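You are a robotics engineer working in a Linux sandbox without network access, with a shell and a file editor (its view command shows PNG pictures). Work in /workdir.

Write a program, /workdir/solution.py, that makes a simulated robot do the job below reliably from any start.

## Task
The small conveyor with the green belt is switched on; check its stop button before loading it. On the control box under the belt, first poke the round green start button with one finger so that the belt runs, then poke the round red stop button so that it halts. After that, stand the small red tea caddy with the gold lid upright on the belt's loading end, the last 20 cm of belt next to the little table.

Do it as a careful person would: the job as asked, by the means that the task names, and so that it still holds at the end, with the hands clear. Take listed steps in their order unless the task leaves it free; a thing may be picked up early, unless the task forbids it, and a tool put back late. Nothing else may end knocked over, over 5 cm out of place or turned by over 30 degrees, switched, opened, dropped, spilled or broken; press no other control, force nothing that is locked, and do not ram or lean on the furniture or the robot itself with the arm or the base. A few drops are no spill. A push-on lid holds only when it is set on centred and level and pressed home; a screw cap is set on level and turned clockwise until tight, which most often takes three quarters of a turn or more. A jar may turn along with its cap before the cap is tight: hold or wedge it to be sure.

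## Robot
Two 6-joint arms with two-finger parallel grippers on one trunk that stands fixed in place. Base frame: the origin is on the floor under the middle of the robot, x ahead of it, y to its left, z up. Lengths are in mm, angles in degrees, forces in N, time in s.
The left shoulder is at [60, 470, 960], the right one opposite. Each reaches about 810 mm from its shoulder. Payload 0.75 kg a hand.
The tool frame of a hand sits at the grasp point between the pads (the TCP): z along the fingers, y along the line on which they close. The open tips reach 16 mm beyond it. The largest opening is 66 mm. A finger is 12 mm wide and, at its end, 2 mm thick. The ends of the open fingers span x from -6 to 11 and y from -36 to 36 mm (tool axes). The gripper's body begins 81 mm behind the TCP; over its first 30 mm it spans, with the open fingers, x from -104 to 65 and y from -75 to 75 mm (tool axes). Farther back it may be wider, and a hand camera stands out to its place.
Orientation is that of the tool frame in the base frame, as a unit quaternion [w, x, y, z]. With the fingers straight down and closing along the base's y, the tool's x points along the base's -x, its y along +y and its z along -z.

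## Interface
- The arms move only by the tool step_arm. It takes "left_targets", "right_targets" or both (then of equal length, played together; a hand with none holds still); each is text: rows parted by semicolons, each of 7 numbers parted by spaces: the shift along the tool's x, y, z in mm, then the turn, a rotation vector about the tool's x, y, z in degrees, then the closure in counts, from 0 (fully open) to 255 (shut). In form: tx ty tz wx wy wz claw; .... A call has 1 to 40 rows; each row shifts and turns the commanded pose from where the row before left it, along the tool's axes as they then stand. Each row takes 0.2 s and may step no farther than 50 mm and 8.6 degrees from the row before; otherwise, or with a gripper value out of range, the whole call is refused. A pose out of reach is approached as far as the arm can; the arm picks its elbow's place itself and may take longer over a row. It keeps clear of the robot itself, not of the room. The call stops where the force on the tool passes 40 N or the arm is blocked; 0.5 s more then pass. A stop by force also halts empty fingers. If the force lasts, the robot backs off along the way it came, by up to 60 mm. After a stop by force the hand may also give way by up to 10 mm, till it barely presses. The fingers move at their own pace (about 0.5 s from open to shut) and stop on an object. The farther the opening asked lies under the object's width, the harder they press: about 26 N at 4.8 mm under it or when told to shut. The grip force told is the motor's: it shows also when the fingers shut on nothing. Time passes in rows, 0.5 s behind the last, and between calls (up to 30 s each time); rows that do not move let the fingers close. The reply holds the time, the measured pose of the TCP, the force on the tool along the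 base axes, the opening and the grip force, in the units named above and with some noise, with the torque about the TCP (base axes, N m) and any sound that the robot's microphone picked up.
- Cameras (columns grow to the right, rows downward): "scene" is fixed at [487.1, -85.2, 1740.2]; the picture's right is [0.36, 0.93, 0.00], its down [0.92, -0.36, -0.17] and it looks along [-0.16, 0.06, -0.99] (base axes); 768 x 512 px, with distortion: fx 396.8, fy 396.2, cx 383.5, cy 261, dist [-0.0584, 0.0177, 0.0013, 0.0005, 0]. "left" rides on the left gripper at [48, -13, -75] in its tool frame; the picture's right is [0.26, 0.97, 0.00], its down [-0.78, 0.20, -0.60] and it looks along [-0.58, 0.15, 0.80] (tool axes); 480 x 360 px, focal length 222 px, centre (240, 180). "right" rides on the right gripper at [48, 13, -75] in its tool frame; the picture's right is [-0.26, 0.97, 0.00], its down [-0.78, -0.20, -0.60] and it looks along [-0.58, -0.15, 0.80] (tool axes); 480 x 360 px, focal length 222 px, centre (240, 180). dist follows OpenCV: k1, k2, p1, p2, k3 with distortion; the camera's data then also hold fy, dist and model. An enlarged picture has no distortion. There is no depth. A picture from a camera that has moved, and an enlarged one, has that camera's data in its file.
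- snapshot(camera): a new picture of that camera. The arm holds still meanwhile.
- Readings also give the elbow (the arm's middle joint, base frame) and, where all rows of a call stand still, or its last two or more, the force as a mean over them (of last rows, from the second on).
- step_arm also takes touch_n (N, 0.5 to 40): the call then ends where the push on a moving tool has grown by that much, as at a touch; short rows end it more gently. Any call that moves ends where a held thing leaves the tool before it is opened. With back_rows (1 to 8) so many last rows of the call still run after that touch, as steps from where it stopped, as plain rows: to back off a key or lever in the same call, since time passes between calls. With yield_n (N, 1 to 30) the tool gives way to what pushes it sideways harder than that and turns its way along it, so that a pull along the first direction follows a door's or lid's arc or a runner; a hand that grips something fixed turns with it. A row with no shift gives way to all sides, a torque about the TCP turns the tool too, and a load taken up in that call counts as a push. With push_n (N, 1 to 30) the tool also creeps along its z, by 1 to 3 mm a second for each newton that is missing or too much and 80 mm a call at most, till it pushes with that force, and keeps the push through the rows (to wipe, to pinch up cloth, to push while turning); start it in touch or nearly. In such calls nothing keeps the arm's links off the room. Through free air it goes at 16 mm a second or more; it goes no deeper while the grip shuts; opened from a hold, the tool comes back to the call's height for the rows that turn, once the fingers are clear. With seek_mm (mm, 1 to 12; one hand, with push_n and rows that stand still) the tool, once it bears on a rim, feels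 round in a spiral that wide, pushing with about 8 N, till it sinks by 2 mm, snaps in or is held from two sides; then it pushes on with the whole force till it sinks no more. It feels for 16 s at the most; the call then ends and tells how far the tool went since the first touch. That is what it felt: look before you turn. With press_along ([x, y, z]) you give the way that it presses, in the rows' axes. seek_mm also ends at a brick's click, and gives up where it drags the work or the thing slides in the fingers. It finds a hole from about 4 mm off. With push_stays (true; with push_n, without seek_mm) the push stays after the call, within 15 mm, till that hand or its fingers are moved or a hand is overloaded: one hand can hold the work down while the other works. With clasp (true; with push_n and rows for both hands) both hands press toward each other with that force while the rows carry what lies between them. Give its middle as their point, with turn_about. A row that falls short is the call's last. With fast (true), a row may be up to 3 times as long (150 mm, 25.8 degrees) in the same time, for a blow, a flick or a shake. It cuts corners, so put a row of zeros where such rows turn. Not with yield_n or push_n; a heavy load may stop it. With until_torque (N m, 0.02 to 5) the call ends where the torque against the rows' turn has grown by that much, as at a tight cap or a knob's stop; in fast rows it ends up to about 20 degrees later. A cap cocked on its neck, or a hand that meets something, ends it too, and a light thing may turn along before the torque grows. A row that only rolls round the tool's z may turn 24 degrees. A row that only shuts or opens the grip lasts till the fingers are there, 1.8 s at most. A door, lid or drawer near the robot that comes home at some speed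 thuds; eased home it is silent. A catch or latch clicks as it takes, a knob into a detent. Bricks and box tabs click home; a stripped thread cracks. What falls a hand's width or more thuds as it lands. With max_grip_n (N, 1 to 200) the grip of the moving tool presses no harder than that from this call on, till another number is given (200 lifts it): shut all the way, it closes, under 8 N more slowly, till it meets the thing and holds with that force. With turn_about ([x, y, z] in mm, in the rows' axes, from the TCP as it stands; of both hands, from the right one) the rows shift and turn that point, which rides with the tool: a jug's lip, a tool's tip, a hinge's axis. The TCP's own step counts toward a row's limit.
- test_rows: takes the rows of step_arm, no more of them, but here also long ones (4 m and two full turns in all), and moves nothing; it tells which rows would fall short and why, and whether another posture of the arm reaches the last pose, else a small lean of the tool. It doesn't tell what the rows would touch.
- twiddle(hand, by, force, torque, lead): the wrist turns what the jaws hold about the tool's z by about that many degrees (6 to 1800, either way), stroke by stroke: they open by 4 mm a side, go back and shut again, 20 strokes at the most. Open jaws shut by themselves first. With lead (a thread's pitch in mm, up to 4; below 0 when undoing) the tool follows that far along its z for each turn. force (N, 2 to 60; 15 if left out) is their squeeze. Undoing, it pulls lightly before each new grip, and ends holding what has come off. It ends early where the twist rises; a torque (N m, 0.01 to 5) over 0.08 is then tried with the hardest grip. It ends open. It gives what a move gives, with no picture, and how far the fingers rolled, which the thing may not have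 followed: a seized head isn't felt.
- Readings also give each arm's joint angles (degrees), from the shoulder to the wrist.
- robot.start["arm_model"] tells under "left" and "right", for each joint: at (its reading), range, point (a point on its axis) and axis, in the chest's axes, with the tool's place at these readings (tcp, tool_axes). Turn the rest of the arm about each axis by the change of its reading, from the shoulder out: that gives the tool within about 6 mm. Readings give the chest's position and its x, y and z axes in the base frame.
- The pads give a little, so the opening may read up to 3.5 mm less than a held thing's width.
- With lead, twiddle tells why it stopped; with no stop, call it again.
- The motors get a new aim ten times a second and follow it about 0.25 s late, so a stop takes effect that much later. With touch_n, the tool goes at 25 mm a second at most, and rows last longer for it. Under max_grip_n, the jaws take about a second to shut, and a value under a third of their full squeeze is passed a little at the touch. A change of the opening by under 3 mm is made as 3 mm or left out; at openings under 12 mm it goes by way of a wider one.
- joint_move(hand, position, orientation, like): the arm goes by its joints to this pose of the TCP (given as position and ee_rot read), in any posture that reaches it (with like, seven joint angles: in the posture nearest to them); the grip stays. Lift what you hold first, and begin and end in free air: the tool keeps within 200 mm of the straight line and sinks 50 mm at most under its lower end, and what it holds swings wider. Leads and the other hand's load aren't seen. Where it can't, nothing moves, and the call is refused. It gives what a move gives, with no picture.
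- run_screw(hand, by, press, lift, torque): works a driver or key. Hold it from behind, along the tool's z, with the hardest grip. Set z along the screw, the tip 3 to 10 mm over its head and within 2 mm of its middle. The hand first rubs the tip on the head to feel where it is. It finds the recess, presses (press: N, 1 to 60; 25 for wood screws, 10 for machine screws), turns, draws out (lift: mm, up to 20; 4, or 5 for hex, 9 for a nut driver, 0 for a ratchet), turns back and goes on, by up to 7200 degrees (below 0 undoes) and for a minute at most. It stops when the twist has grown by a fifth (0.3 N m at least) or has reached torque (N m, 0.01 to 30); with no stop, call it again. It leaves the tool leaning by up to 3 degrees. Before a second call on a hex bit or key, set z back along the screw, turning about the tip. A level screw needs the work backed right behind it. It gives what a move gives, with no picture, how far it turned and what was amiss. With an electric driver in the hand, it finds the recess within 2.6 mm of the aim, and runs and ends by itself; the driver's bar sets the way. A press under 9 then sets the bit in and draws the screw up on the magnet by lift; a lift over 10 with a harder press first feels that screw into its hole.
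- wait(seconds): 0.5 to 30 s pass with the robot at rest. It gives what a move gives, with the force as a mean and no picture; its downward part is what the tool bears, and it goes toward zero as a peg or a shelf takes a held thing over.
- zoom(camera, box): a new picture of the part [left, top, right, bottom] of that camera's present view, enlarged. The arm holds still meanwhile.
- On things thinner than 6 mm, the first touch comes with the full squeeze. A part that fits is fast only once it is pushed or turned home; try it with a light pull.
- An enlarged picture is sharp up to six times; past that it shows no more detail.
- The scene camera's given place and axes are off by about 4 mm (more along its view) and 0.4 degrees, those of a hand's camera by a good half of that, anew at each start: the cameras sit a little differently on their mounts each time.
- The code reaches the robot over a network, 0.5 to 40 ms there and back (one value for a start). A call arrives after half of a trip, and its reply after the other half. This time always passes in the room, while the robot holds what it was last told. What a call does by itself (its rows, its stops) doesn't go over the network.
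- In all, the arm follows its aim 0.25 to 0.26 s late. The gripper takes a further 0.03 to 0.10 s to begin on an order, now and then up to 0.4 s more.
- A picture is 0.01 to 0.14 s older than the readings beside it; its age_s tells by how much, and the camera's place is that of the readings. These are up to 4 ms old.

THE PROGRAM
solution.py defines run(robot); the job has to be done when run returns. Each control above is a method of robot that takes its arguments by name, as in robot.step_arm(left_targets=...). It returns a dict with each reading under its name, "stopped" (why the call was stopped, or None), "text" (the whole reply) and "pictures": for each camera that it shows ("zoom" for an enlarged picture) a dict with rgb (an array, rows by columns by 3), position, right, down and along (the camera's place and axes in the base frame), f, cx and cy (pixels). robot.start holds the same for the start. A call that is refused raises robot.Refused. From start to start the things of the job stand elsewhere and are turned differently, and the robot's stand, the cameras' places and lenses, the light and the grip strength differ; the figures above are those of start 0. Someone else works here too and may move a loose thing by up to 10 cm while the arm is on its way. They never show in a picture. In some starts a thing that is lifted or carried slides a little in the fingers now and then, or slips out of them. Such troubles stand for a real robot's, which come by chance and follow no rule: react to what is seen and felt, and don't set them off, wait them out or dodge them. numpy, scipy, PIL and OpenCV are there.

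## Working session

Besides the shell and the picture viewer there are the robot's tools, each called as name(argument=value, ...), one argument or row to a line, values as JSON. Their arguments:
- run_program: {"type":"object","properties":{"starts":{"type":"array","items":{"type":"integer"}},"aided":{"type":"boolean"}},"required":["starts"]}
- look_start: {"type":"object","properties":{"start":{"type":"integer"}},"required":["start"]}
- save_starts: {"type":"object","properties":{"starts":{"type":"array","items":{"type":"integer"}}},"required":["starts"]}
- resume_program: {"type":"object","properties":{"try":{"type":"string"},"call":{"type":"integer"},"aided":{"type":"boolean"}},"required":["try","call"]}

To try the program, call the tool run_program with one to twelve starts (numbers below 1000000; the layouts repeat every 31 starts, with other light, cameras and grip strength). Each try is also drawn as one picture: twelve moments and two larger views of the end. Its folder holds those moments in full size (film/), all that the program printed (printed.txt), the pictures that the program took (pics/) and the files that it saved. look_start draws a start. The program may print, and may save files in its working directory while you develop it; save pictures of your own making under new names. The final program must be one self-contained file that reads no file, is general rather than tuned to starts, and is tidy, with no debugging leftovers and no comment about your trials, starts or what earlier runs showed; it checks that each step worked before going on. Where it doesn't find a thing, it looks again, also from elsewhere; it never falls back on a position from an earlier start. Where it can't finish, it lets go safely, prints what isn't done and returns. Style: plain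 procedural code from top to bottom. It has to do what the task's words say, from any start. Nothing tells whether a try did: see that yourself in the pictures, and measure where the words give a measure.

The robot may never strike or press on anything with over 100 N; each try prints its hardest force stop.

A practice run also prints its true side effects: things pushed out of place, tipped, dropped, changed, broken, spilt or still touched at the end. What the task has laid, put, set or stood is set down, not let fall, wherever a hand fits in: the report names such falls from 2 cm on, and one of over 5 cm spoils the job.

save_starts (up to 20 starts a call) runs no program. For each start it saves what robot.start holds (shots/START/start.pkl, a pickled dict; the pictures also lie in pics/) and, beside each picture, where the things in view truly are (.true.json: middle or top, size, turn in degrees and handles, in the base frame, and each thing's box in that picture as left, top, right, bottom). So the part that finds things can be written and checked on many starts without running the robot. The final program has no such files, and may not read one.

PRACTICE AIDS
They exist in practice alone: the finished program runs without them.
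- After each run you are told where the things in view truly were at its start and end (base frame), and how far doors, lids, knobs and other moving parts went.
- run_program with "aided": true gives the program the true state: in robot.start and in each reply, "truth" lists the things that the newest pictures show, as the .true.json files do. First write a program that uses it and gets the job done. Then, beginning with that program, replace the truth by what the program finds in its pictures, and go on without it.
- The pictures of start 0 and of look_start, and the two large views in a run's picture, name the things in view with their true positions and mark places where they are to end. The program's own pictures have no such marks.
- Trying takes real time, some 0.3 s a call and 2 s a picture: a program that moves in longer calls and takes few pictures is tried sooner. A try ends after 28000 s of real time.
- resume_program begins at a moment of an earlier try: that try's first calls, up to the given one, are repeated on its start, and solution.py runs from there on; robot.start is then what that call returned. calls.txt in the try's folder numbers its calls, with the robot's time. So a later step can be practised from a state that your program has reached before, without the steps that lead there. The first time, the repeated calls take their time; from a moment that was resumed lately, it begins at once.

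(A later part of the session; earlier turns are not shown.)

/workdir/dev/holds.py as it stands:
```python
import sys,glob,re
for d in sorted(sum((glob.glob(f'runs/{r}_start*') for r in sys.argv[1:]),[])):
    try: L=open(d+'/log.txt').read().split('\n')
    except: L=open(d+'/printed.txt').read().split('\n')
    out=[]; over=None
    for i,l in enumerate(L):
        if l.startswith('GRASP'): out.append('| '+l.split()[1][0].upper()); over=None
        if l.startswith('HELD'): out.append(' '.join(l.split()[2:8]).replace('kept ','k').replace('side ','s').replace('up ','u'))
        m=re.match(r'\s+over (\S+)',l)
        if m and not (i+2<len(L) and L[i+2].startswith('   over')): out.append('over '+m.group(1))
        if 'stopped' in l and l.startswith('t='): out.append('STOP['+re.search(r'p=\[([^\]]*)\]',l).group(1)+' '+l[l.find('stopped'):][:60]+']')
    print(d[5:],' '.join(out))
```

```bash
cd /workdir && python3 dev/holds.py 015 && diff dev/src.py solution.py && wc -l dev/src.py
```

```text
015_start128 | L k1.00 of 2412 over -0.8 | R k0.97 of 6411 over 0.8
015_start170 | L k1.00 of 3306 over -0.2 | R k0.99 of 7095 over 0.4
015_start172 | L k0.96 of 3090 STOP[482.4 241.7 862.1 stopped in row 6 (left hand): the held thing left the tool; ] | L k0.96 of 3018 over 1.5 | R k0.89 of 6779 over -2.7
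015_start177 | L k0.99 of 3246 over -0.2 | R k0.99 of 7763 over 2.0
015_start186 | L k0.99 of 2415 over 0.2 | R k0.96 of 6653 over -5.1
015_start187 | L k0.99 of 2378 over -0.2 | R k1.00 of 7476 over 4.4
015_start189 | L k1.00 of 2843 over 0.1 | R k1.00 of 6934 over -2.2
015_start193 | L k1.00 of 2614 over -0.2 | R k0.99 of 6620 over -0.3
015_start196 | R k1.00 of 6325 over 1.9
015_start205 | L k0.09 of 3202 over 15.0 | L k1.00 of 3044 over -0.3 | R k0.94 of 6456 over -3.5
853 dev/src.py
```

```bash
cd /workdir && sed -n 1,420p dev/src.py
```

```text
"""Check a conveyor's start and stop buttons, then stand the red tea caddy on its loading end.

The fixed camera gives the lie of the belt, the table and the caddies. The arms' readings are
too coarse to poke or grasp by, so each hand closes in by what its own camera sees.
Lengths are in mm, angles in degrees, forces in N.
"""
import cv2
import numpy as np
from scipy.optimize import least_squares
from scipy.spatial.transform import Rotation
np.set_printoptions(precision=1, suppress=True, linewidth=200)  #D

# The robot.
UP = np.array([0.0, 0.0, 1.0])
SHOULDER = {"left": np.array([60.0, 470.0, 960.0]), "right": np.array([60.0, -470.0, 960.0])}
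PARK = {"left": np.array([290.0, 520.0, 1030.0]), "right": np.array([290.0, -500.0, 1030.0])}
EASY_REACH, FULL_REACH = 538.0, 585.0         # shoulder to wrist; a straighter elbow reads large forces
HANDY_REACH = 680.0                           # shoulder to caddy, level, where the hands pass it on
HAND_LENGTH = 200.0                           # wrist to TCP
FINGERTIP = np.array([-6.0, -34.0, 16.0])     # leading corner of the finger that pokes (tool axes)
HAND_OUTLINE = np.array([[0, y * side, z] for side in (-1, 1) for y, z in
                         ((36, 16), (46, 0), (56, -18), (67, -36), (75, -81))]
                        + [[65, y, -81] for y in (-25, 0, 25)], float)
OPEN, SHUT = 0, 255

# The things' sizes.
BENCH_HEIGHT = 800.0                          # for rough places only; eye and touch find the rest
CADDY_RADIUS, CADDY_HEIGHT = 24.0, 36.0
LID_HEIGHT, LID_OVERHANG = 10.0, 0.7
GRIP_DEPTH = 10.0                             # the TCP goes this far under the top of the lid
LIFT = 32.0                                   # the caddy is carried low, just clear of the belt's rails
BUTTON_RADIUS = {"green": 11.4, "red": 12.1}
BUTTON_HEIGHT = 7.0
LOADING_LENGTH = 200.0

# The plan view that is made of the fixed camera's picture: rows run along x, columns along y.
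MAP_ORIGIN = np.array([150.0, -800.0])
MAP_SHAPE = (420, 800)
CELL = 2.0


# ---------------------------------------------------------------- geometry

def unit(vector):
    return vector / np.linalg.norm(vector)


def heading(vector):
    return np.degrees(np.arctan2(vector[1], vector[0]))


def attitude(yaw, pitch):
    """Tool axes for fingers that point along yaw, pitch below level, and close level."""
    return Rotation.from_euler("ZY", [yaw, 90 + pitch], degrees=True).as_matrix()


def turned(degrees):
    return Rotation.from_euler("z", degrees, degrees=True).as_matrix()


def levelling(axis):
    """The smallest rotation that stands this axis upright."""
    return Rotation.align_vectors([UP], [axis])[0].as_matrix()


def project(picture, points):
    """The pixels at which these points show."""
    offset = np.asarray(points, float) - picture["position"]
    depth = np.maximum(offset @ picture["along"], 1.0)
    x, y = offset @ picture["right"] / depth, offset @ picture["down"] / depth
    if "dist" in picture:
        k1, k2, p1, p2, k3 = picture["dist"]
        r2 = x * x + y * y
        gain = 1 + k1 * r2 + k2 * r2 ** 2 + k3 * r2 ** 3
        x, y = (x * gain + 2 * p1 * x * y + p2 * (r2 + 2 * x * x),
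                y * gain + 2 * p2 * x * y + p1 * (r2 + 2 * y * y))
    return np.stack([picture["cx"] + picture["f"] * x,
                     picture["cy"] + picture.get("fy", picture["f"]) * y], -1)


def rays(picture, pixels):
    """The unit directions in which a hand camera sees these pixels."""
    x, y = (pixels[:, :1] - picture["cx"]) / picture["f"], (pixels[:, 1:] - picture["cy"]) / picture["f"]
    directions = picture["along"] + x * picture["right"] + y * picture["down"]
    return directions / np.linalg.norm(directions, axis=1, keepdims=True)


def circle(count):
    angles = np.linspace(0, 2 * np.pi, count, endpoint=False)
    return np.stack([np.cos(angles), np.sin(angles)], -1)


def rims(top, axis, radius, height, taper=0.0):
    """Points on both rims of a cylinder whose foot is narrower by the taper."""
    first = unit(np.cross(axis, np.eye(3)[np.argmin(np.abs(axis))]))
    rim = circle(72) @ np.array([first, np.cross(axis, first)])
    return top + np.vstack([radius * rim, (radius - taper) * rim - height * axis])


# ---------------------------------------------------------------- pictures

def balanced(rgb, sample=None):
    """The picture, lightly smoothed, with the pale parts of the sample (or its own) made grey."""
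    image, sample = (cv2.GaussianBlur(source, (0, 0), 0.7).astype(np.float32) + 4
                     for source in (rgb, rgb if sample is None else sample))
    lowest = sample.min(-1)
    pale = sample[(lowest >= np.percentile(lowest, 94)) & (sample.max(-1) < 257)]
    if len(pale) < 200:
        return image
    white = np.median(pale, axis=0)
    return image * np.clip(white.mean() / white, 0.8, 1.25).astype(np.float32)


def colour_masks(image):
    r, g, b = np.moveaxis(image, -1, 0)
    return {"red": (r > 1.9 * g) & (r > 1.7 * b) & (r > 45),
            "green": (g > 1.4 * r) & (g > 1.1 * b) & (g > 28),
            "blue": (b > 1.5 * r) & (b > 1.2 * g),
            "gold": (g > np.minimum(1.55 * b, b + 65)) & (r > 0.92 * g) & (r < 1.5 * g) & (g > 60),
            "dark": (image.max(-1) < 0.35 * np.percentile(g, 90)) & (image.max(-1) < 1.45 * image.min(-1))}


def morph(mask, operation, radius):
    disc = cv2.getStructuringElement(cv2.MORPH_ELLIPSE, (2 * int(radius) + 1,) * 2)
    return cv2.morphologyEx(mask.astype(np.uint8), operation, disc) > 0


def outlines(mask, least_area):
    """The outlines of a mask's blobs, the largest first."""
    contours, _ = cv2.findContours(mask.astype(np.uint8), cv2.RETR_EXTERNAL, cv2.CHAIN_APPROX_NONE)
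    contours = sorted((c for c in contours if cv2.contourArea(c) >= least_area), key=cv2.contourArea)
    return [c[:, 0].astype(np.float32) for c in reversed(contours)]


def hull_mask(shape, pixels):
    corners = cv2.convexHull(np.clip(np.round(pixels), -5000, 5000).astype(np.int32))
    return cv2.fillConvexPoly(np.zeros(shape, np.uint8), corners, 1) > 0


def cylinder_mask(picture, top, axis, radius, height):
    return hull_mask(picture["rgb"].shape[:2], project(picture, rims(top, axis, radius, height)))


def solidity(outline):
    return cv2.contourArea(outline) / max(cv2.contourArea(cv2.convexHull(outline)), 1)


def hidden_parts(masks):
    """Where an outline may be cut off by a finger or by the picture's edge."""
    hidden = morph(morph(masks["dark"], cv2.MORPH_OPEN, 2), cv2.MORPH_DILATE, 4)
    hidden[:2] = hidden[-2:] = hidden[:, :2] = hidden[:, -2:] = True
    return hidden


def fit_cylinder(picture, outline, hidden, radius, height, axis, taper=0.0):
    """Place a cylinder of known size so that its silhouette matches the outline.

    Gives the middle of its top, its axis and the misfit; None if too little of it shows.
    """
    directions = circle(32).T
    extent = outline @ directions
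    farthest = outline[extent.argmax(0)].astype(int)
    free = ~hidden[farthest[:, 1], farthest[:, 0]]
    if free.sum() < 14:
        return None
    sight = rays(picture, outline)
    middle = unit(sight.mean(0))
    distance = np.hypot(radius, height / 3) / np.arccos((sight @ middle).min())

    def misfit(guess):
        model = project(picture, rims(guess[:3], unit(axis + guess[3:]), radius, height, taper)) @ directions
        gaps = (model.max(0) - extent.max(0) - 0.5)[free] * distance / picture["f"]
        return np.concatenate([gaps, 2 * guess[3:]])

    guess = np.concatenate([picture["position"] + distance * middle + axis * height / 2, np.zeros(3)])
    fit = least_squares(misfit, guess, loss="soft_l1", f_scale=0.4, x_scale=[1, 1, 1, 0.02, 0.02, 0.02],
                        max_nfev=40)
    return fit.x[:3], unit(axis + fit.x[3:]), np.abs(fit.fun[:-3]).mean()


def buttons_in(picture, facing):
    """The round red and green things in a hand camera's picture, placed as if they were buttons."""
    masks = colour_masks(balanced(picture["rgb"]))
    hidden = hidden_parts(masks)
    found = {"green": [], "red": []}
    for colour in found:
        for outline in outlines(masks[colour], 90)[:12]:
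            if solidity(outline) < 0.9:
                continue
            fit = fit_cylinder(picture, outline, hidden, BUTTON_RADIUS[colour], BUTTON_HEIGHT, facing)
            if fit and fit[2] < 0.55 and fit[1] @ facing > 0.9:
                found[colour].append(fit[0])
    return found


def lamp_in(picture, buttons, facing):
    """Whether the RUN lamp beside the buttons is lit; None if it doesn't show."""
    image = balanced(picture["rgb"])
    r, g, b = np.moveaxis(image, -1, 0)
    middle = (buttons["green"] + buttons["red"]) / 2
    glowing = picture["rgb"][..., 1] > 235
    unlit = (g > 1.3 * r) & (g > 1.2 * b)
    for lit, mask in ((True, glowing), (False, unlit)):
        for outline in outlines(mask, 30):
            sight = rays(picture, outline)
            points = picture["position"] + sight * ((middle - picture["position"]) @ facing / (sight @ facing))[:, None]
            centre = points.mean(0)
            radii = np.linalg.norm(points - centre, axis=1)
            if not (3.5 < radii.mean() < 10.5 and radii.std() < 0.25 * radii.mean() and solidity(outline) > 0.85
                    and 60 < np.linalg.norm(centre - middle) < 180 and abs(centre[2] - middle[2]) < 50):
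                continue
            spot = hull_mask(g.shape, outline)
            halo = morph(spot, cv2.MORPH_DILATE, 3) & ~spot
            if not lit or np.mean(g[halo]) > 1.08 * np.mean(r[halo] + b[halo]) / 2:
                return lit
    return None


def fit_caddy(picture, image, hidden, top, axis):
    """Better a caddy's rough place by its whole silhouette, taken at half its contrast.

    Gives the lid's middle and the axis; None if there is no caddy within some millimetres of that place.
    """
    warmth = image[..., 0] - image[..., 2]
    warm = warmth > np.maximum(cv2.dilate(warmth, cv2.getStructuringElement(cv2.MORPH_ELLIPSE, (7, 7))) / 2, 22)
    core = cylinder_mask(picture, top - 3 * axis, axis, CADDY_RADIUS - 4, CADDY_HEIGHT - 8)
    room = cylinder_mask(picture, top + 4 * axis, axis, CADDY_RADIUS + 5, CADDY_HEIGHT + 8)
    bodies = outlines(morph(core | (warm & room), cv2.MORPH_OPEN, 2), 1)
    fit = bodies and fit_cylinder(picture, bodies[0], hidden | ~morph(room, cv2.MORPH_ERODE, 2),
                                  CADDY_RADIUS, CADDY_HEIGHT, axis, LID_OVERHANG)
    if VERBOSE: print("      whole", fit and str(fit[0]) + str(fit[1] * 100) + str(round(fit[2], 2)))  #D
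    return fit[:2] if fit and fit[2] < 0.35 else None


def caddies_in(picture):
    """The red caddies with a gold lid in a hand camera's picture: the lid's middle and the axis of each."""
    image = balanced(picture["rgb"])
    masks = colour_masks(image)
    hidden = hidden_parts(masks)
    found = []
    for blob in outlines(morph(masks["gold"], cv2.MORPH_OPEN, 2), 250)[:6]:
        filled = cv2.fillPoly(np.zeros(hidden.shape, np.uint8), [blob.astype(np.int32)], 1)
        lids = outlines(morph(filled, cv2.MORPH_OPEN, 0.15 * np.sqrt(filled.sum())), 200)
        lid = lids and fit_cylinder(picture, lids[0], hidden, CADDY_RADIUS, LID_HEIGHT, UP)
        if not lid or lid[2] > 0.8:
            continue
        top, axis, _ = lid
        wall = cylinder_mask(picture, top - 14 * axis, axis, CADDY_RADIUS, CADDY_HEIGHT - 14)
        wall &= ~hull_mask(hidden.shape, lids[0]) & ~masks["dark"]
        red = (masks["red"] & wall).sum()
        if red >= max(0.12 * wall.sum(), 2 * (masks["blue"] & wall).sum(), 15):
            found.append(fit_caddy(picture, image, hidden, top, axis) or (top, axis))
    return found


# ---------------------------------------------------------------- the view from above

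def map_points(height):
    rows, columns = np.indices(MAP_SHAPE)
    return np.stack([MAP_ORIGIN[0] + CELL * rows, MAP_ORIGIN[1] + CELL * columns, np.full(MAP_SHAPE, height)], -1)


def map_values(grid, points):
    cells = np.clip(np.round((points[..., :2] - MAP_ORIGIN) / CELL).astype(int), 0, np.array(MAP_SHAPE) - 1)
    return grid[cells[..., 0], cells[..., 1]]


def from_map(pixel, height):
    return np.array([*(MAP_ORIGIN + CELL * np.array(pixel[::-1])), height])


def plan_view(picture, image, height):
    """The picture laid out on a level plane; black where the camera doesn't see."""
    pixels = project(picture, map_points(height)).astype(np.float32)
    return cv2.remap(image, pixels[..., 0], pixels[..., 1], cv2.INTER_LINEAR)


def distance_to(mask):
    return CELL * np.minimum(cv2.distanceTransform((~mask).astype(np.uint8), cv2.DIST_L2, 5), max(MAP_SHAPE))


def find_belt(plan):
    """The belt's loading end, which is the one with a pale table top beyond it, and that top's colour."""
    blobs = outlines(morph(colour_masks(plan)["green"], cv2.MORPH_OPEN, 8), 40000 / CELL ** 2)
    if not blobs:
        return None
    corners = np.array([from_map(c, BENCH_HEIGHT) for c in cv2.boxPoints(cv2.minAreaRect(blobs[0]))])
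    short, long = sorted((corners[1] - corners[0], corners[2] - corners[1]), key=np.linalg.norm)
    middle = corners.mean(0)
    across = unit(short) * np.sign(short @ middle)
    offsets = np.mgrid[90:220:5, -150:100:5].reshape(2, -1).T
    ends = []
    for way in (-1, 1):
        end, along = middle - way * long / 2, way * unit(long)
        patch = map_values(plan, end + offsets @ np.array([-along, across]))
        patch = patch[(patch.max(-1) < 1.15 * patch.min(-1)) & (patch.min(-1) > 90)]
        ends.append((len(patch), end, along, patch))
    count, end, along, patch = max(ends, key=lambda entry: entry[0])
    if count < 80:
        return None
    return {"end": end, "along": along, "across": across, "width": np.linalg.norm(short),
            "table_colour": np.median(patch, axis=0)}


def find_table(plan, colour):
    """Masks of the table's top and of the things that stand on it."""
    ratio = np.log(np.maximum(cv2.blur(plan, (3, 3)), 1) / colour)
    bare = (np.ptp(ratio, axis=-1) < 0.085) & (ratio[..., 1] > -0.45)
    bare = morph(morph(bare | colour_masks(plan)["gold"], cv2.MORPH_OPEN, 2), cv2.MORPH_CLOSE, 7)
    blobs = outlines(morph(bare, cv2.MORPH_OPEN, 12), 15000 / CELL ** 2)
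    near = [blob for blob in blobs if from_map(blob.min(0), 0)[0] < FULL_REACH]
    if not near:
        return None, None
    table = hull_mask(MAP_SHAPE, near[0])
    coloured = plan.max(-1) > 1.5 * plan.min(-1)
    things = morph(coloured | (table & ~bare & plan.any(-1)), cv2.MORPH_OPEN, 2)
    return table, things & morph(table, cv2.MORPH_DILATE, 2) | morph(things, cv2.MORPH_OPEN, 8) & beyond(table)


def beyond(table):
    """The strip behind the table's bare part, where things hide its top."""
    return np.maximum.accumulate(table, axis=0) & ~table


def find_lids(picture, image):
    """The middles of the round gold lids at a caddy's height."""
    height = BENCH_HEIGHT + CADDY_HEIGHT
    gold = colour_masks(plan_view(picture, image, height))["gold"]
    lids = []
    for outline in outlines(morph(gold, cv2.MORPH_OPEN, 5), 1200 / CELL ** 2):
        centre, radius = cv2.minEnclosingCircle(outline)
        if abs(radius * CELL - CADDY_RADIUS) < 6 and cv2.contourArea(outline) > 0.7 * np.pi * radius ** 2:
            lids.append(from_map(centre, height))
    return lids


def redness(robot, picture, lid):
    """How much more red than blue shows round a lid in an enlarged picture, in mm2."""
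    rows, columns = picture["rgb"].shape[:2]
    corner = np.clip(project(picture, lid) - (63, 42), 0, (columns - 126, rows - 84)).astype(int)
    box = [int(value) for value in (*corner, *(corner + (126, 84)))]
    zoom = robot.zoom(camera="scene", box=box)["pictures"]["zoom"]
    r, g, b = np.moveaxis(balanced(zoom["rgb"], picture["rgb"]), -1, 0)
    caddy = cylinder_mask(zoom, lid, UP, CADDY_RADIUS + 3, CADDY_HEIGHT)
    excess = np.sum(caddy & (r > 1.5 * g) & (r > 1.5 * b)) - np.sum(caddy & (b > 1.25 * r) & (b > g))
    return excess * (np.linalg.norm(lid - zoom["position"]) / zoom["f"]) ** 2


def read_scene(picture):
    image = balanced(picture["rgb"])
    plan = plan_view(picture, image, BENCH_HEIGHT)
    belt = find_belt(plan)
    table, things = find_table(plan, belt["table_colour"]) if belt else (None, None)
    if table is None:
        return None
    return {"picture": picture, "belt": belt, "table": table, "things": things, "lids": find_lids(picture, image)}


def survey(rig):
    """Take both hands out of the way and look at the scene from above; None if it can't be made out."""
    for shift in (0, 90, -90):
        for hand in PARK:
            park(rig, hand, shift)
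        scene = read_scene(look(rig, "scene"))
        if scene:
            return scene
    return None


# ---------------------------------------------------------------- motion

def look(rig, camera):
    return rig["robot"].snapshot(camera=camera)["pictures"][camera]


def position_of(rig, hand):
    return np.array(rig["now"][hand + "_position"], float)


def axes_of(rig, hand):
    w, x, y, z = rig["now"][hand + "_ee_rot"]
    return Rotation.from_quat([x, y, z, w]).as_matrix()


def force_on(rig, hand):
    return np.array(rig["now"].get(hand + "_mean force", rig["now"][hand + "_wrist_force"]), float)


def step(rig, hand, shift, axes=None, pace=40, pause=0, curved=False):
    """One move by this shift (base axes) and to these tool axes. False if it was stopped.

    The way is straight, or else curves along with the turn. The pace is in mm a row.
    """
    start = rig["axes"][hand]
    turn = Rotation.from_matrix(start.T @ (start if axes is None else axes)).as_rotvec()
    count = int(min(max(np.linalg.norm(shift) / pace, np.degrees(np.linalg.norm(turn)) / 7) + 1, 40 - pause))
    frames = [start @ Rotation.from_rotvec(turn * i / count).as_matrix() for i in range(count)]
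    shifts = [np.linalg.solve(sum(frames), shift) if curved else frame.T @ shift / count for frame in frames]
    rows = [(*part, *np.degrees(turn) / count) for part in shifts] + [np.zeros(6)] * pause
    text = "; ".join(" ".join(f"{value:.3f}" for value in row) + f" {rig['claw'][hand]}" for row in rows)
    rig["now"] = rig["robot"].step_arm(**{hand + "_targets": text})
    rig["axes"][hand] = start @ Rotation.from_rotvec(turn).as_matrix()
    if Rotation.from_matrix(rig["axes"][hand].T @ axes_of(rig, hand)).magnitude() > np.radians(6):
        rig["axes"][hand] = axes_of(rig, hand)
    trace(rig, hand, shift)  #D
    return not rig["now"]["stopped"]


def move(rig, hand, goal, axes=None, within=10, pace=40):
    """Go to a place, making up for the soft joints' lag till the hand is that close. False if stopped."""
    for _ in range(5):
        if not step(rig, hand, goal - position_of(rig, hand), axes, pace):
            return False
        if np.linalg.norm(goal - position_of(rig, hand)) < within:
            break
    return True


def rise(rig, hand, height):
    """Go straight up to this height."""
```

```bash
cd /workdir && sed -n 420,860p dev/src.py
```

```text
    """Go straight up to this height."""
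    for _ in range(5):
        short = height - position_of(rig, hand)[2]
        if short < 4:
            break
        step(rig, hand, short * UP, pace=max(12, min(short / 3, 40)))


def swing(rig, hand, goal, axes, wrist_bend):
    """Go to a pose in free air by the joints, to have the wrist bent down (+) or up (-) there."""
    x, y, z, w = (float(value) for value in Rotation.from_matrix(axes).as_quat())
    base = heading(goal - SHOULDER[hand]) * (1 if hand == "right" else -1)
    try:
        rig["now"] = rig["robot"].joint_move(hand=hand, position=[float(value) for value in goal],
                                             orientation=[w, x, y, z],
                                             like=[float(base), 0, 0, 120, 0, wrist_bend, 0])
    except rig["robot"].Refused:
        if VERBOSE: print("REFUSED swing")  #D
        return False
    rig["axes"][hand] = axes_of(rig, hand) if rig["now"]["stopped"] else axes
    trace(rig, hand, np.zeros(3))  #D
    return not rig["now"]["stopped"]


def set_claw(rig, hand, closure):
    rig["claw"][hand] = closure
    step(rig, hand, np.zeros(3), pause=2)


def park(rig, hand, shift=0):
    """Rise, then go to rest in front of the shoulder, fingers down."""
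    goal, axes = PARK[hand] + [0, shift, 0], attitude(0, 85)
    here = position_of(rig, hand)
    if np.linalg.norm(goal - here) < 30:
        return
    rise(rig, hand, goal[2] - 100)
    joints = rig["now"][hand + "_joint angles"]
    twisted = joints[5] < 15 or abs(joints[4]) > 60
    if not (twisted and swing(rig, hand, goal, axes, 80)):
        move(rig, hand, goal, axes, within=25)


# ---------------------------------------------------------------- the buttons

def sight_panel(rig, belt):
    """The pair of buttons as the right hand's camera sees it, and the RUN lamp's state; or None."""
    picture = look(rig, "right")
    facing = -belt["across"]
    found = buttons_in(picture, facing)
    pairs = [{"green": green, "red": red} for green in found["green"] for red in found["red"]
             if 30 < np.linalg.norm(green - red) < 75 and abs(green[2] - red[2]) < 15
             and abs((green - red) @ facing) < 30 and (red - belt["end"]) @ facing > belt["width"] / 2
             and red[2] < belt["end"][2]]
    if VERBOSE: print("   panel", found, [lamp_in(picture, p, facing) for p in pairs])  #D
    if not pairs:
        return None
    return {"buttons": pairs[0], "lit": lamp_in(picture, pairs[0], facing)}


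def tip_to(rig, belt, button, back, aside, above, within):
    """Bring the poking fingertip to a place in front of a button."""
    axes = attitude(heading(belt["across"]) + 30, 45)
    tip = button - back * belt["across"] + aside * belt["along"] + above * UP
    return move(rig, "right", tip - axes_of(rig, "right") @ FINGERTIP, axes, within)


def find_panel(rig, belt):
    """Lower the right hand beside the conveyor and look along its side for the buttons."""
    yaw = heading(belt["across"])
    side = belt["end"] - (belt["width"] / 2 + 185) * belt["across"]
    for index, distance in enumerate((220, 290, 160, 360)):
        place = side + distance * belt["along"]
        if index == 0 and not swing(rig, "right", place + 60 * (belt["across"] + belt["along"]) + 125 * UP,
                                    attitude(yaw + 35, 25), -40):
            return None
        for drop in (0, 30):
            if not move(rig, "right", place - drop * UP, attitude(yaw + 30, 45)):
                return None
            panel = sight_panel(rig, belt)
            if panel:
                return panel
    return None


def check_panel(rig, belt, buttons):
    """Stand back from the buttons to see them and the lamp, from more than one place if need be."""
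    panel = None
    for back, aside, above in ((55, 30, 65), (60, 50, 80), (45, 25, 50)):
        tip_to(rig, belt, buttons["red"], back, aside, above, 8)
        panel = sight_panel(rig, belt) or panel
        if panel and panel["lit"] is not None:
            break
    return panel


def poke(rig, belt, colour, button, force):
    """Push a button home with one fingertip, a little past its click, and draw back. True if it clicked."""
    for back, aside, above in ((42, 22, 32), (24, 19, 14)):
        if not tip_to(rig, belt, button, back, aside, above, 3):
            return False
        seen = [place for place in buttons_in(look(rig, "right"), -belt["across"])[colour]
                if np.linalg.norm(place - button) < 30]
        if VERBOSE: print("   button", colour, seen)  #D
        if not seen:
            return False
        button = seen[0]
    if not tip_to(rig, belt, button, 16, 0, 0, 2):
        return False

    push = belt["across"]
    clicked, further, free = False, 0, None
    for _ in range(32):
        offset = button - position_of(rig, "right") - axes_of(rig, "right") @ FINGERTIP
        gap = offset @ push
        drift = np.clip(offset - gap * push, -2, 2) if gap > 4 and not clicked else 0
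        going = step(rig, "right", (2 if clicked else 3) * push + drift, pause=2)
        further += clicked
        clicked = clicked or "click" in rig["now"]["text"]
        resisting = -force_on(rig, "right") @ push
        if free is None or gap > 7:
            free = resisting
        if VERBOSE: print("   gap", round(gap, 1), "off", offset - gap * push, "push", round(resisting - free, 1))  #D
        if further == 2 or not going or gap < -24 or resisting - free > force:
            break
    if VERBOSE: look(rig, "right")  #D
    step(rig, "right", -45 * push)
    return clicked


def test_buttons(rig, belt):
    """Start the belt and stop it again. Gives what went wrong, or None."""
    panel = find_panel(rig, belt)
    if not panel:
        return "the start and stop buttons were not found"
    panel = check_panel(rig, belt, panel["buttons"]) or panel
    for colour, running in (("green", True), ("red", False)):
        for force in (18, 24, 28, 28):
            clicked = poke(rig, belt, colour, panel["buttons"][colour], force)
            panel = check_panel(rig, belt, panel["buttons"]) or {"buttons": panel["buttons"], "lit": None}
            if panel["lit"] == running or (panel["lit"] is None and clicked):
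                break
        else:
            return "the belt did not start" if running else "the belt did not stop"
    return None


def leave_panel(rig, belt):
    """Lift the right hand out of the gap in front of the conveyor."""
    here = position_of(rig, "right")
    move(rig, "right", here + 50 * belt["along"] + (belt["end"][2] + 130 - here[2]) * UP + 40 * belt["across"],
         attitude(heading(belt["across"]) + 35, 25), within=25)


# ---------------------------------------------------------------- the caddy

def wrist_distance(hand, top, axes):
    return np.linalg.norm(top - GRIP_DEPTH * UP - HAND_LENGTH * axes[:, 2] - SHOULDER[hand])


def reach_of(hand, place):
    return np.linalg.norm((place - SHOULDER[hand])[..., :2], axis=-1)


def hand_clearance(room, top, axes):
    """How far the low parts of the open hand keep from other things as it comes down on a caddy."""
    parts = np.vstack([top - GRIP_DEPTH * UP + (HAND_OUTLINE - [0, 0, back]) @ axes.T for back in (0, 20, 40)])
    return map_values(room, parts[parts[:, 2] < top[2] + 28]).min()


def swivel_between(hand, start, end):
    return heading(end - SHOULDER[hand]) - heading(start - SHOULDER[hand])


def plan_grasp(hand, top, goal, room):
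    """Tool axes in which this hand can take the caddy and, swung round, set it down at the goal; or None.

    The pitch is the same at both ends, which keeps the caddy upright. Steep, straight ahead and
    with a bent elbow is preferred, unless something stands where the fingers would go.
    """
    options = []
    for pitch in range(76, 39, -2):
        for swivel in range(-45, 46, 5) if pitch > 56 else range(-10, 11, 5):
            ends = [(place, attitude(heading(place - SHOULDER[hand]) + swivel, pitch)) for place in (top, goal)]
            stretch = max(wrist_distance(hand, *end) for end in ends)
            if stretch < FULL_REACH:
                clearance = min(hand_clearance(room, *end) for end in ends)
                score = min(clearance, 22) + 0.3 * pitch - 0.1 * abs(swivel) - 0.4 * max(stretch - EASY_REACH, 0)
                options.append((score, ends[0][1]))
    return max(options, key=lambda option: option[0])[1] if options else None


def belt_spot(belt, top):
    """Where the lid is to be on the loading end: clear of the roller, and about as far out as the pick."""
    spots = np.array([belt["end"] + 0.6 * LOADING_LENGTH * belt["along"] + offset * belt["across"]
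                      for offset in range(-40, 11, 10)]) + CADDY_HEIGHT * UP
    return spots[np.argmin(np.abs(reach_of("right", spots) - reach_of("right", top)))]


def relay_spot(scene, room):
    """Where the lid is to be when the hands pass the caddy on: on a free part of the table, near the belt."""
    spots = map_points(BENCH_HEIGHT + CADDY_HEIGHT)
    costs = (np.linalg.norm(spots - scene["belt"]["end"], axis=-1)
             + 5 * np.maximum(reach_of("right", spots) - HANDY_REACH, 0)
             + 50 * np.maximum(CADDY_RADIUS + 35 - room, 0)
             + 500 * np.maximum(CADDY_RADIUS + 20 - distance_to(~scene["table"]), 0))
    return spots[np.unravel_index(costs.argmin(), MAP_SHAPE)]


def plan_transfer(scene, top):
    """The next move of the caddy: onto the belt if the right hand can get it, else to that hand's side."""
    camera = scene["picture"]["position"]
    image = camera + (top - camera) * (camera[2] - BENCH_HEIGHT) / (camera[2] - top[2])
    own = [np.linalg.norm(map_points(place[2]) - place, axis=-1) < CADDY_RADIUS + 14 for place in (top, image)]
    room = distance_to(scene["things"] & ~own[0] & ~own[1])
    goals = {"right": belt_spot(scene["belt"], top), "left": relay_spot(scene, room)}
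    handy = reach_of("right", top) < reach_of("right", goals["left"]) + 25
    for hand in ("right", "left") if handy else ("left", "right"):
        axes = plan_grasp(hand, top, goals[hand], room)
        if axes is not None:
            clearances = map_values(room, np.linspace(top, goals[hand], 40))
            crowded = clearances.min() < min(clearances[0] - 4, CADDY_RADIUS + 35)
            return {"hand": hand, "axes": axes, "top": top, "goal": goals[hand],
                    "lift": CADDY_HEIGHT + 16 if crowded else LIFT}
    return None


def on_loading_end(belt, top):
    offset = top - belt["end"]
    return (0.4 * LOADING_LENGTH < offset @ belt["along"] < LOADING_LENGTH - CADDY_RADIUS - 6
            and abs(offset @ belt["across"]) < belt["width"] / 2 - CADDY_RADIUS - 15)


def sight_caddy(rig, hand, expected):
    """The red caddy nearest to where it is expected, in this hand's camera: its lid and axis; or None.

    The axis tells how the hand leans from its readings, and the lid's place is corrected for that.
    """
    here = position_of(rig, hand)
    found = [(here + levelling(axis) @ (top - here), axis) for top, axis in caddies_in(look(rig, hand))]
    found = [(top, axis) for top, axis in found if axis[2] > 0.96 and abs(top[2] - expected[2]) < 60]
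    return min(found, key=lambda caddy: np.linalg.norm(caddy[0] - expected)) if found else None


def hover(rig, hand, top, axes, distance=130):
    """Hold the open hand at a distance from a place, pointing at it; gives the red caddy if it shows."""
    for back, aside in ((distance, 0), (distance + 20, 35)):
        goal = top - GRIP_DEPTH * UP - back * axes[:, 2] + aside * axes[:, 1]
        if position_of(rig, hand)[2] > goal[2] + 50:
            step(rig, hand, goal + 40 * UP - position_of(rig, hand), axes)
        move(rig, hand, goal, axes, within=12)
        caddy = sight_caddy(rig, hand, top)
        if caddy:
            return caddy
    return None


def times_doubted(doubts, top):
    return sum(np.linalg.norm(top - place) < 8 for place in doubts)


def locate_caddy(rig, scene, doubts):
    """The middle of the red caddy's lid: from above, or else with the hands' cameras. None if not found.

    From straight above all caddies look alike, so a lid counts less where a hand has looked in vain.
    """
    scores = [min(redness(rig["robot"], scene["picture"], lid), 40) - 25 * times_doubted(doubts, lid)
              - np.linalg.norm(lid - scene["belt"]["end"]) / 100 for lid in scene["lids"]]
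    if VERBOSE: print("lids", scene["lids"], np.array(scores))  #D
    if scores and max(scores) > -40:
        return scene["lids"][int(np.argmax(scores))]
    middle = map_points(BENCH_HEIGHT + CADDY_HEIGHT)[scene["table"]].mean(0)
    places = [("left", middle + offset * scene["belt"]["along"]) for offset in (180, 0, -150)]
    for hand, place in places + [("right", belt_spot(scene["belt"], middle))]:
        caddy = hover(rig, hand, place, attitude(heading(place - SHOULDER[hand]), 64), 200)
        park(rig, hand)
        if caddy:
            return np.array([*caddy[0][:2], middle[2]])
    return None


def close_in(rig, hand, caddy, axes):
    """Bring the open fingers round the caddy, looking again on the way. False if it has got away.

    All steps go the same way, so that the joints' play is taken up early and stays so.
    """
    top, axis = caddy
    for back in (104, 82, 62, 44, 28, 14, 0):
        if back > 70:
            trimmed = axes @ (levelling(axis) @ axes_of(rig, hand)).T @ rig["axes"][hand]
        for _ in range(4 if back else 2):
            offset = GRIP_DEPTH * UP + back * axes[:, 2]
            step(rig, hand, top - offset - position_of(rig, hand), trimmed, pace=12)
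            seen = sight_caddy(rig, hand, top) if back > 40 else (top, axis)
            if not seen or np.linalg.norm(seen[0] - top) > 22:
                return False
            top, axis = seen
            miss = np.linalg.norm((top - offset - position_of(rig, hand)) @ axes * [1, 2, 1])
            if VERBOSE: print("   stage", back, "top", top, "miss", (top - offset - position_of(rig, hand)) @ axes, "axis", axis * 100)  #D
            if miss < 6 + 0.12 * back:
                break
        if miss > 13 + 0.2 * back:
            return False
    return True


def holding(rig, hand, least=20):
    return least < rig["now"][hand + "_grip_width"] < 2 * CADDY_RADIUS + 7


def lift(rig, hand, height):
    """Lift the gripped caddy. False if its red wall has shifted in the hand's camera, as it does in a slide."""
    picture = look(rig, hand)
    wall = cylinder_mask(picture, position_of(rig, hand) - 4 * UP, UP, CADDY_RADIUS + 3, CADDY_HEIGHT - 8)
    wall &= colour_masks(balanced(picture["rgb"]))["red"]
    rise(rig, hand, height)
    kept = wall & colour_masks(balanced(look(rig, hand)["rgb"]))["red"]
    if VERBOSE: print("HELD", hand, "kept %.2f of %d" % (kept.sum() / max(wall.sum(), 1), wall.sum()))  #D
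    return kept.sum() >= 0.6 * wall.sum()


def carry(rig, hand, goal, axes):
    """Take the held caddy over a place, on an arc round the shoulder. False if it is lost or held up.

    The height is left alone: friction makes the hand ride high at times, but never lower than it was lifted.
    """
    for _ in range(5):
        shift = (goal - position_of(rig, hand)) * [1, 1, 0]
        if not holding(rig, hand) or np.linalg.norm(shift) < 9:
            break
        step(rig, hand, shift, axes, pace=32, curved=True)
    return holding(rig, hand) and np.linalg.norm((goal - position_of(rig, hand))[:2]) < 20


def set_down(rig, hand, level):
    """Lower the caddy till a surface bears it, which is expected with the TCP at this level."""
    start = position_of(rig, hand)[2]
    free, pressed = np.inf, 0
    for _ in range(45):
        before = position_of(rig, hand)[2]
        if not holding(rig, hand) or before < level - 28:
            break
        size = 8 if before > level + 22 else 3
        step(rig, hand, -size * UP, pause=2)
        height, bearing = position_of(rig, hand)[2], force_on(rig, hand)[2]
        if VERBOSE: print("   over", round(height - level, 1), "bearing", bearing, "free", free)  #D
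        if before - height > 0.7 * size and height < start - 8:
            free, pressed = bearing, 0
        else:
            pressed += size - (before - height)
        if bearing > min(free + 6, 24) and height < level + 30:
            step(rig, hand, min(pressed, 12) * UP)
            return True
    return False


def transfer(rig, plan):
    """Grip the caddy that is between the fingers and stand it where planned. True if it was set down.

    It goes back where it stood if it slides in the lift or can't be set down at the goal.
    """
    hand, top = plan["hand"], plan["top"]
    set_claw(rig, hand, SHUT)
    origin, axes = position_of(rig, hand), rig["axes"][hand]
    standing = False
    if holding(rig, hand, 2 * CADDY_RADIUS - 7):
        firm = lift(rig, hand, origin[2] + plan["lift"])
        for place in (plan["goal"], top) if firm else (top,):
            rise(rig, hand, origin[2] + plan["lift"])
            standing = (carry(rig, hand, origin + place - top, turned(swivel_between(hand, top, place)) @ axes)
                        and set_down(rig, hand, origin[2]))
            if standing or not holding(rig, hand):
                break
    set_claw(rig, hand, OPEN)
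    return standing


def load_caddy(rig):
    """Stand the red caddy on the loading end. Gives what went wrong, or None.

    Every round begins with a fresh look, so a caddy that was moved or has slipped is taken anew.
    """
    doubts, standing = [], True
    for rounds_left in range(14, -1, -1):
        scene = survey(rig)
        if not scene:
            return "the belt and the table can't be made out"
        top = locate_caddy(rig, scene, doubts)
        if top is None:
            return "the red caddy was not found standing on the table or the belt"
        if VERBOSE: print("caddy at", top, "from end", round((top - scene["belt"]["end"]) @ scene["belt"]["along"]), round((top - scene["belt"]["end"]) @ scene["belt"]["across"]))  #D
        if standing and on_loading_end(scene["belt"], top):
            return None
        plan = rounds_left and plan_transfer(scene, top)
        if not plan:
            break
        if VERBOSE: print("plan", plan["hand"], top, "to", plan["goal"], "lift", plan["lift"], "swivel", round(heading(plan["axes"][:, 2]) - heading(top - SHOULDER[plan["hand"]])), "pitch", round(np.degrees(np.arcsin(-plan["axes"][2, 2]))), "wrist", round(wrist_distance(plan["hand"], top, plan["axes"])))  #D
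        caddy = hover(rig, plan["hand"], top, plan["axes"])
        if VERBOSE: print("HOVER off", caddy and caddy[0] - top)  #D
        if not caddy or np.linalg.norm((caddy[0] - top)[:2]) > (45 if times_doubted(doubts, top) else 30):
            doubts.append(top)
        elif close_in(rig, plan["hand"], caddy, plan["axes"]):
            if VERBOSE: print("GRASP", plan["hand"], "tcp-scene", position_of(rig, plan["hand"]) - top + GRIP_DEPTH * UP)  #D
            standing = transfer(rig, plan)
    return "the caddy could not be stood on the loading end"


def run(robot):
    rig = {"robot": robot, "now": robot.start, "claw": {"left": OPEN, "right": OPEN}}
    rig["axes"] = {hand: axes_of(rig, hand) for hand in SHOULDER}
    scene = survey(rig)
    if not scene:
        print("Not done: the belt was not found, so the buttons are not checked and the caddy is not loaded.")
        return
    trouble = test_buttons(rig, scene["belt"])
    leave_panel(rig, scene["belt"])
    if trouble:
        park(rig, "right")
        print(f"Not done: {trouble}, so the caddy is not loaded.")
        return
    trouble = load_caddy(rig)
    if trouble:
        print(f"Not done: the buttons are checked, but {trouble}.")
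    else:
        print("Done: the belt ran and stopped, and the red caddy stands on its loading end.")
VERBOSE = True  #D
def trace(rig, hand, shift):  #D
    r = rig["now"]  #D
    extra = [l for l in r["text"].split("\n") if not l.startswith(("left_", "right_", "chest", "time", "right joints", "left joints"))]  #D
    tr = [str(t["centre"]) + str(t["tilt"]) for t in r.get("truth", []) if t["name"] == "small tea caddy"][:1] + [t["now"] for t in r.get("truth", []) if "button" in t["name"] and t["now"] > 0.05]  #D
    print(f"t={r['time']} {hand[0]} d={shift} p={position_of(rig, hand)} F={force_on(rig, hand)} w={r[hand + '_grip_width']} q={np.array(r[hand + '_joint angles']).round().astype(int)}", r["stopped"] or "", extra or "", tr or "")  #D
import builtins  #D
def print(*a):  #D
    with open("log.txt", "a") as f: builtins.print(*a, file=f)  #D
    if str(a[0]).startswith(("Done", "Not done")): builtins.print(*a)  #D
```

```bash
cd /workdir && cat runs/015_start205/log.txt | tail -80; cat runs/015_start205/printed.txt | tail -20
```

```text
t=135.1 l d=[0. 0. 0.] p=[391.7 126.4 822.6] F=[-0.9  0.  -0.9] w=65.9 q=[ 46  26   0 103  -2  34   0]   
t=136.4 l d=[  0.    0.  107.4] p=[386.4 134.  908.7] F=[-0.3  1.2 -8.5] w=65.9 q=[46 18  0 97 -2 51  0]   
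t=137.3 l d=[ 0.   0.  21.3] p=[385.6 134.7 931. ] F=[-0.9  0.8 -8.8] w=65.9 q=[46 16  0 95 -1 55  0]   
t=140.1 l d=[-95.6 385.3  99. ] p=[ 292.7  517.5 1034.5] F=[ 0.1 -0.9 -7.7] w=65.9 q=[-14 -25   0 120   2  82 -14]   
lids [array([381.7, 122.1, 836. ]), array([372. , 342.2, 836. ])] [  37.1 -143.8]
caddy at [381.7 122.1 836. ] from end -98 -275
plan right [381.7 122.1 836. ] to [625.4 -97.4 836. ] lift 32.0 swivel 0 pitch 46 wrist 535
t=144.3 r d=[ 49.4 542.8 -66.7] p=[337.9  37.  953.3] F=[ -5.9 -11.8   0.7] w=65.9 q=[61 22  0 91  0 25  0]   
t=145.0 r d=[  0.7   5.8 -33.8] p=[340.9  45.7 925.7] F=[3.5 1.9 5.9] w=65.9 q=[61 25  0 91  0 20  0]   
      whole [395.6 122.6 828.5][ 6.1 -2.4 99.8]0.13
HOVER off [19.7 -1.9 -5.8]
t=146.4 r d=[ 26.1  11.  -30.7] p=[361.9  55.  888.6] F=[ -9.1 -13.    3.7] w=65.9 q=[ 58  32   0  88  15  18 -14]   
      whole [395.7 123.8 831.5][ 5.5 -2.8 99.8]0.1
   stage 104 top [398.9 122.2 831.5] miss [-8.6 -0.4 -2.5] axis [ 5.5 -2.8 99.8]
t=147.6 r d=[ 9.8 17.1 -8.1] p=[372.7  71.3 879.4] F=[ -8.4 -13.1   3.3] w=65.9 q=[ 58  36   0  83  15  18 -14]   
      whole [395.3 123.9 832.9][ 5.8 -1.2 99.8]0.1
   stage 82 top [398.  123.3 833.6] miss [-2.8  2.6 -1.7] axis [ 5.8 -1.2 99.8]
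t=148.7 r d=[  4.7  14.2 -11.2] p=[380.4  87.3 869.6] F=[ -9.4 -16.5   1.8] w=65.9 q=[ 59  40   0  78  14  19 -12]   
      whole [395.3 123.7 833.1][ 5.7 -1.8 99.8]0.11
   stage 62 top [397.4 123.  833.3] miss [ 3.7  2.1 -1.3] axis [ 5.7 -1.8 99.8]
t=149.7 r d=[  2.4   8.9 -14.6] p=[381.4  94.7 852.9] F=[ -8.5 -14.7   3.8] w=65.9 q=[ 59  43   0  75  13  19 -12]   
      whole [396.  122.9 833.5][ 6.  -1.4 99.8]0.1
   stage 44 top [397.2 122.7 834. ] miss [-3.  -0.5 -0.9] axis [ 6.  -1.4 99.8]
t=150.8 r d=[ 6.5 10.9 -8.7] p=[388.  105.7 844.8] F=[-10.1 -17.5   2.3] w=65.9 q=[ 59  46   0  71  12  19 -11]   
   stage 28 top [397.2 122.7 834. ] miss [0.6 0.1 0.3] axis [ 6.  -1.4 99.8]
t=151.7 r d=[  4.5   8.4 -10.7] p=[392.6 114.4 834.1] F=[-11.8 -17.8   3. ] w=65.9 q=[ 59  49   0  67  12  20 -11]   
   stage 14 top [397.2 122.7 834. ] miss [ 0.2 -0.1 -0.2] axis [ 6.  -1.4 99.8]
t=152.6 r d=[  4.6   8.3 -10.1] p=[397.1 122.9 823.6] F=[-11.6 -19.3   3.5] w=65.9 q=[ 59  52   0  64  12  21 -10]   
   stage 0 top [397.2 122.7 834. ] miss [-0.2 -0.2 -0.4] axis [ 6.  -1.4 99.8]
GRASP right tcp-scene [15.4  0.8 -2.4]
t=154.0 r d=[0. 0. 0.] p=[398.  123.6 824.5] F=[-5.  -8.7  3.6] w=46.4 q=[ 59  52   0  63  11  21 -10]   
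t=155.2 r d=[ 0.  0. 32.] p=[394.3 118.9 824.9] F=[-1.3 -2.  -8.9] w=46.4 q=[59 52  0 63 10 24 -9]   
t=156.3 r d=[ 0.   0.  31.6] p=[395.6 120.7 855.7] F=[-1.1 -1.4 -9. ] w=46.4 q=[59 49  0 61  9 28 -7]   
HELD right kept 0.94 of 6456
t=159.2 r d=[ 246.  -216.6   -0. ] p=[637.8 -90.4 877.4] F=[-15.3  -8.6  -3. ] w=46.0 q=[32 50  0 57  7 31 -5]   
t=160.3 r d=[-0. -0. -8.] p=[639.6 -89.4 879.2] F=[-2.6 -1.2  3.2] w=46.0 q=[32 50  0 57  8 30 -5]   
   over 54.7 bearing 3.22 free inf
t=161.4 r d=[-0. -0. -8.] p=[640.8 -88.8 874.2] F=[1.3 1.8 4.7] w=46.0 q=[32 50  0 57  8 29 -6]   
   over 49.7 bearing 4.66 free inf
t=162.6 r d=[-0. -0. -8.] p=[640.7 -89.  865.9] F=[4.6 3.4 5. ] w=46.0 q=[32 51  0 57  8 28 -6]   
   over 41.4 bearing 4.98 free inf
t=163.7 r d=[-0. -0. -8.] p=[641.1 -88.9 858.7] F=[4.  2.9 4.7] w=46.0 q=[32 52  0 57  8 27 -6]   
   over 34.2 bearing 4.72 free 4.98
t=165.1 r d=[-0. -0. -8.] p=[641.1 -90.2 848. ] F=[3.1 2.4 4.2] w=46.0 q=[32 52  0 58  8 26 -6]   
   over 23.5 bearing 4.22 free 4.72
t=166.2 r d=[-0. -0. -8.] p=[641.6 -90.3 841.6] F=[-0.9 -0.3  4.6] w=46.0 q=[32 53  0 58  8 25 -6]   
   over 17.1 bearing 4.59 free 4.22
t=167.4 r d=[-0. -0. -3.] p=[642.1 -90.4 838.9] F=[2.5 1.  4.9] w=46.0 q=[32 53  0 58  8 25 -6]   
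   over 14.4 bearing 4.94 free 4.59
t=168.5 r d=[-0. -0. -3.] p=[642.  -90.4 835. ] F=[0.5 0.3 4.6] w=46.0 q=[32 54  0 58  8 24 -6]   
   over 10.5 bearing 4.61 free 4.94
t=169.6 r d=[-0. -0. -3.] p=[641.9 -90.4 832.2] F=[ 0.6 -0.1  4.8] w=46.0 q=[32 54  0 58  8 24 -6]   
   over 7.7 bearing 4.84 free 4.61
t=170.8 r d=[-0. -0. -3.] p=[641.6 -90.6 829.6] F=[4.4 3.2 4.8] w=46.0 q=[32 54  0 58  9 24 -6]   
   over 5.1 bearing 4.8 free 4.84
t=171.9 r d=[-0. -0. -3.] p=[641.1 -90.6 825.8] F=[-0.4 -0.4  4.7] w=46.0 q=[32 54  0 58  9 23 -6]   
   over 1.3 bearing 4.73 free 4.8
t=173.1 r d=[-0. -0. -3.] p=[641.2 -90.5 823.2] F=[-0.9  0.1  4.2] w=46.0 q=[32 55  0 58  9 23 -6]   
   over -1.3 bearing 4.18 free 4.73
t=174.2 r d=[-0. -0. -3.] p=[641.6 -90.4 822.6] F=[-3.1 -1.5  5.9] w=46.0 q=[32 55  0 58  9 23 -7]   
   over -1.9 bearing 5.89 free 4.18
t=175.3 r d=[-0. -0. -3.] p=[642.2 -90.  822.3] F=[2.5 1.7 6.7] w=46.0 q=[32 55  0 58  9 22 -7]   
   over -2.2 bearing 6.74 free 4.18
t=176.5 r d=[-0. -0. -3.] p=[642.5 -89.7 821.9] F=[-11.   -6.7   8.7] w=45.6 q=[32 55  0 58  9 22 -7]   
   over -2.6 bearing 8.71 free 4.18
t=177.6 r d=[-0. -0. -3.] p=[643.1 -89.2 821.5] F=[-5.3 -2.4  9.4] w=45.6 q=[32 55  0 58  9 22 -7]   
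   over -3.0 bearing 9.4 free 4.18
t=178.8 r d=[-0. -0. -3.] p=[643.7 -88.9 821.1] F=[ 1.9  1.2 10. ] w=45.6 q=[32 55  0 58  9 21 -7]   
   over -3.4 bearing 10.01 free 4.18
t=179.9 r d=[-0. -0. -3.] p=[643.9 -88.7 821. ] F=[-12.6  -7.9  13. ] w=45.6 q=[32 55  0 58  9 21 -7]   
   over -3.5 bearing 13.03 free 4.18
t=180.7 r d=[ 0.  0. 12.] p=[643.8 -88.9 821.1] F=[-7.3 -3.5  2.9] w=45.6 q=[32 55  0 58  9 21 -7]   
t=182.0 r d=[0. 0. 0.] p=[642.6 -89.4 819.6] F=[-0.5 -0.4  3. ] w=65.5 q=[32 55  0 58  9 22 -7]   
t=183.5 r d=[  0.    0.  110.4] p=[639.9 -92.3 894.8] F=[-2.  -1.3 -8.6] w=65.5 q=[32 49  0 53  6 36 -3]   
t=184.6 r d=[ 0.   0.  35.2] p=[641.2 -91.2 928.8] F=[-1.1 -1.6 -8.4] w=65.5 q=[32 48  0 49  5 42 -3]   
t=187.9 r d=[-351.2 -408.8  101.2] p=[ 294.7 -495.8 1069.9] F=[ 9.3 -1.2  4. ] w=65.5 q=[ -7 -26   0 114   1  88  -7]   
t=188.9 r d=[ -4.7  -4.2 -39.9] p=[ 287.2 -500.7 1031.2] F=[ 9.3 -0.7  6.5] w=65.5 q=[ -8 -27   0 122   1  82  -8]   
lids [array([628.6, -89.6, 836. ]), array([372. , 342.2, 836. ])] [  38.8 -144.8]
caddy at [628.6 -89.6 836. ] from end 112 -27
Done: the belt ran and stopped, and the red caddy stands on its loading end.
Done: the belt ran and stopped, and the red caddy stands on its loading end.
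```

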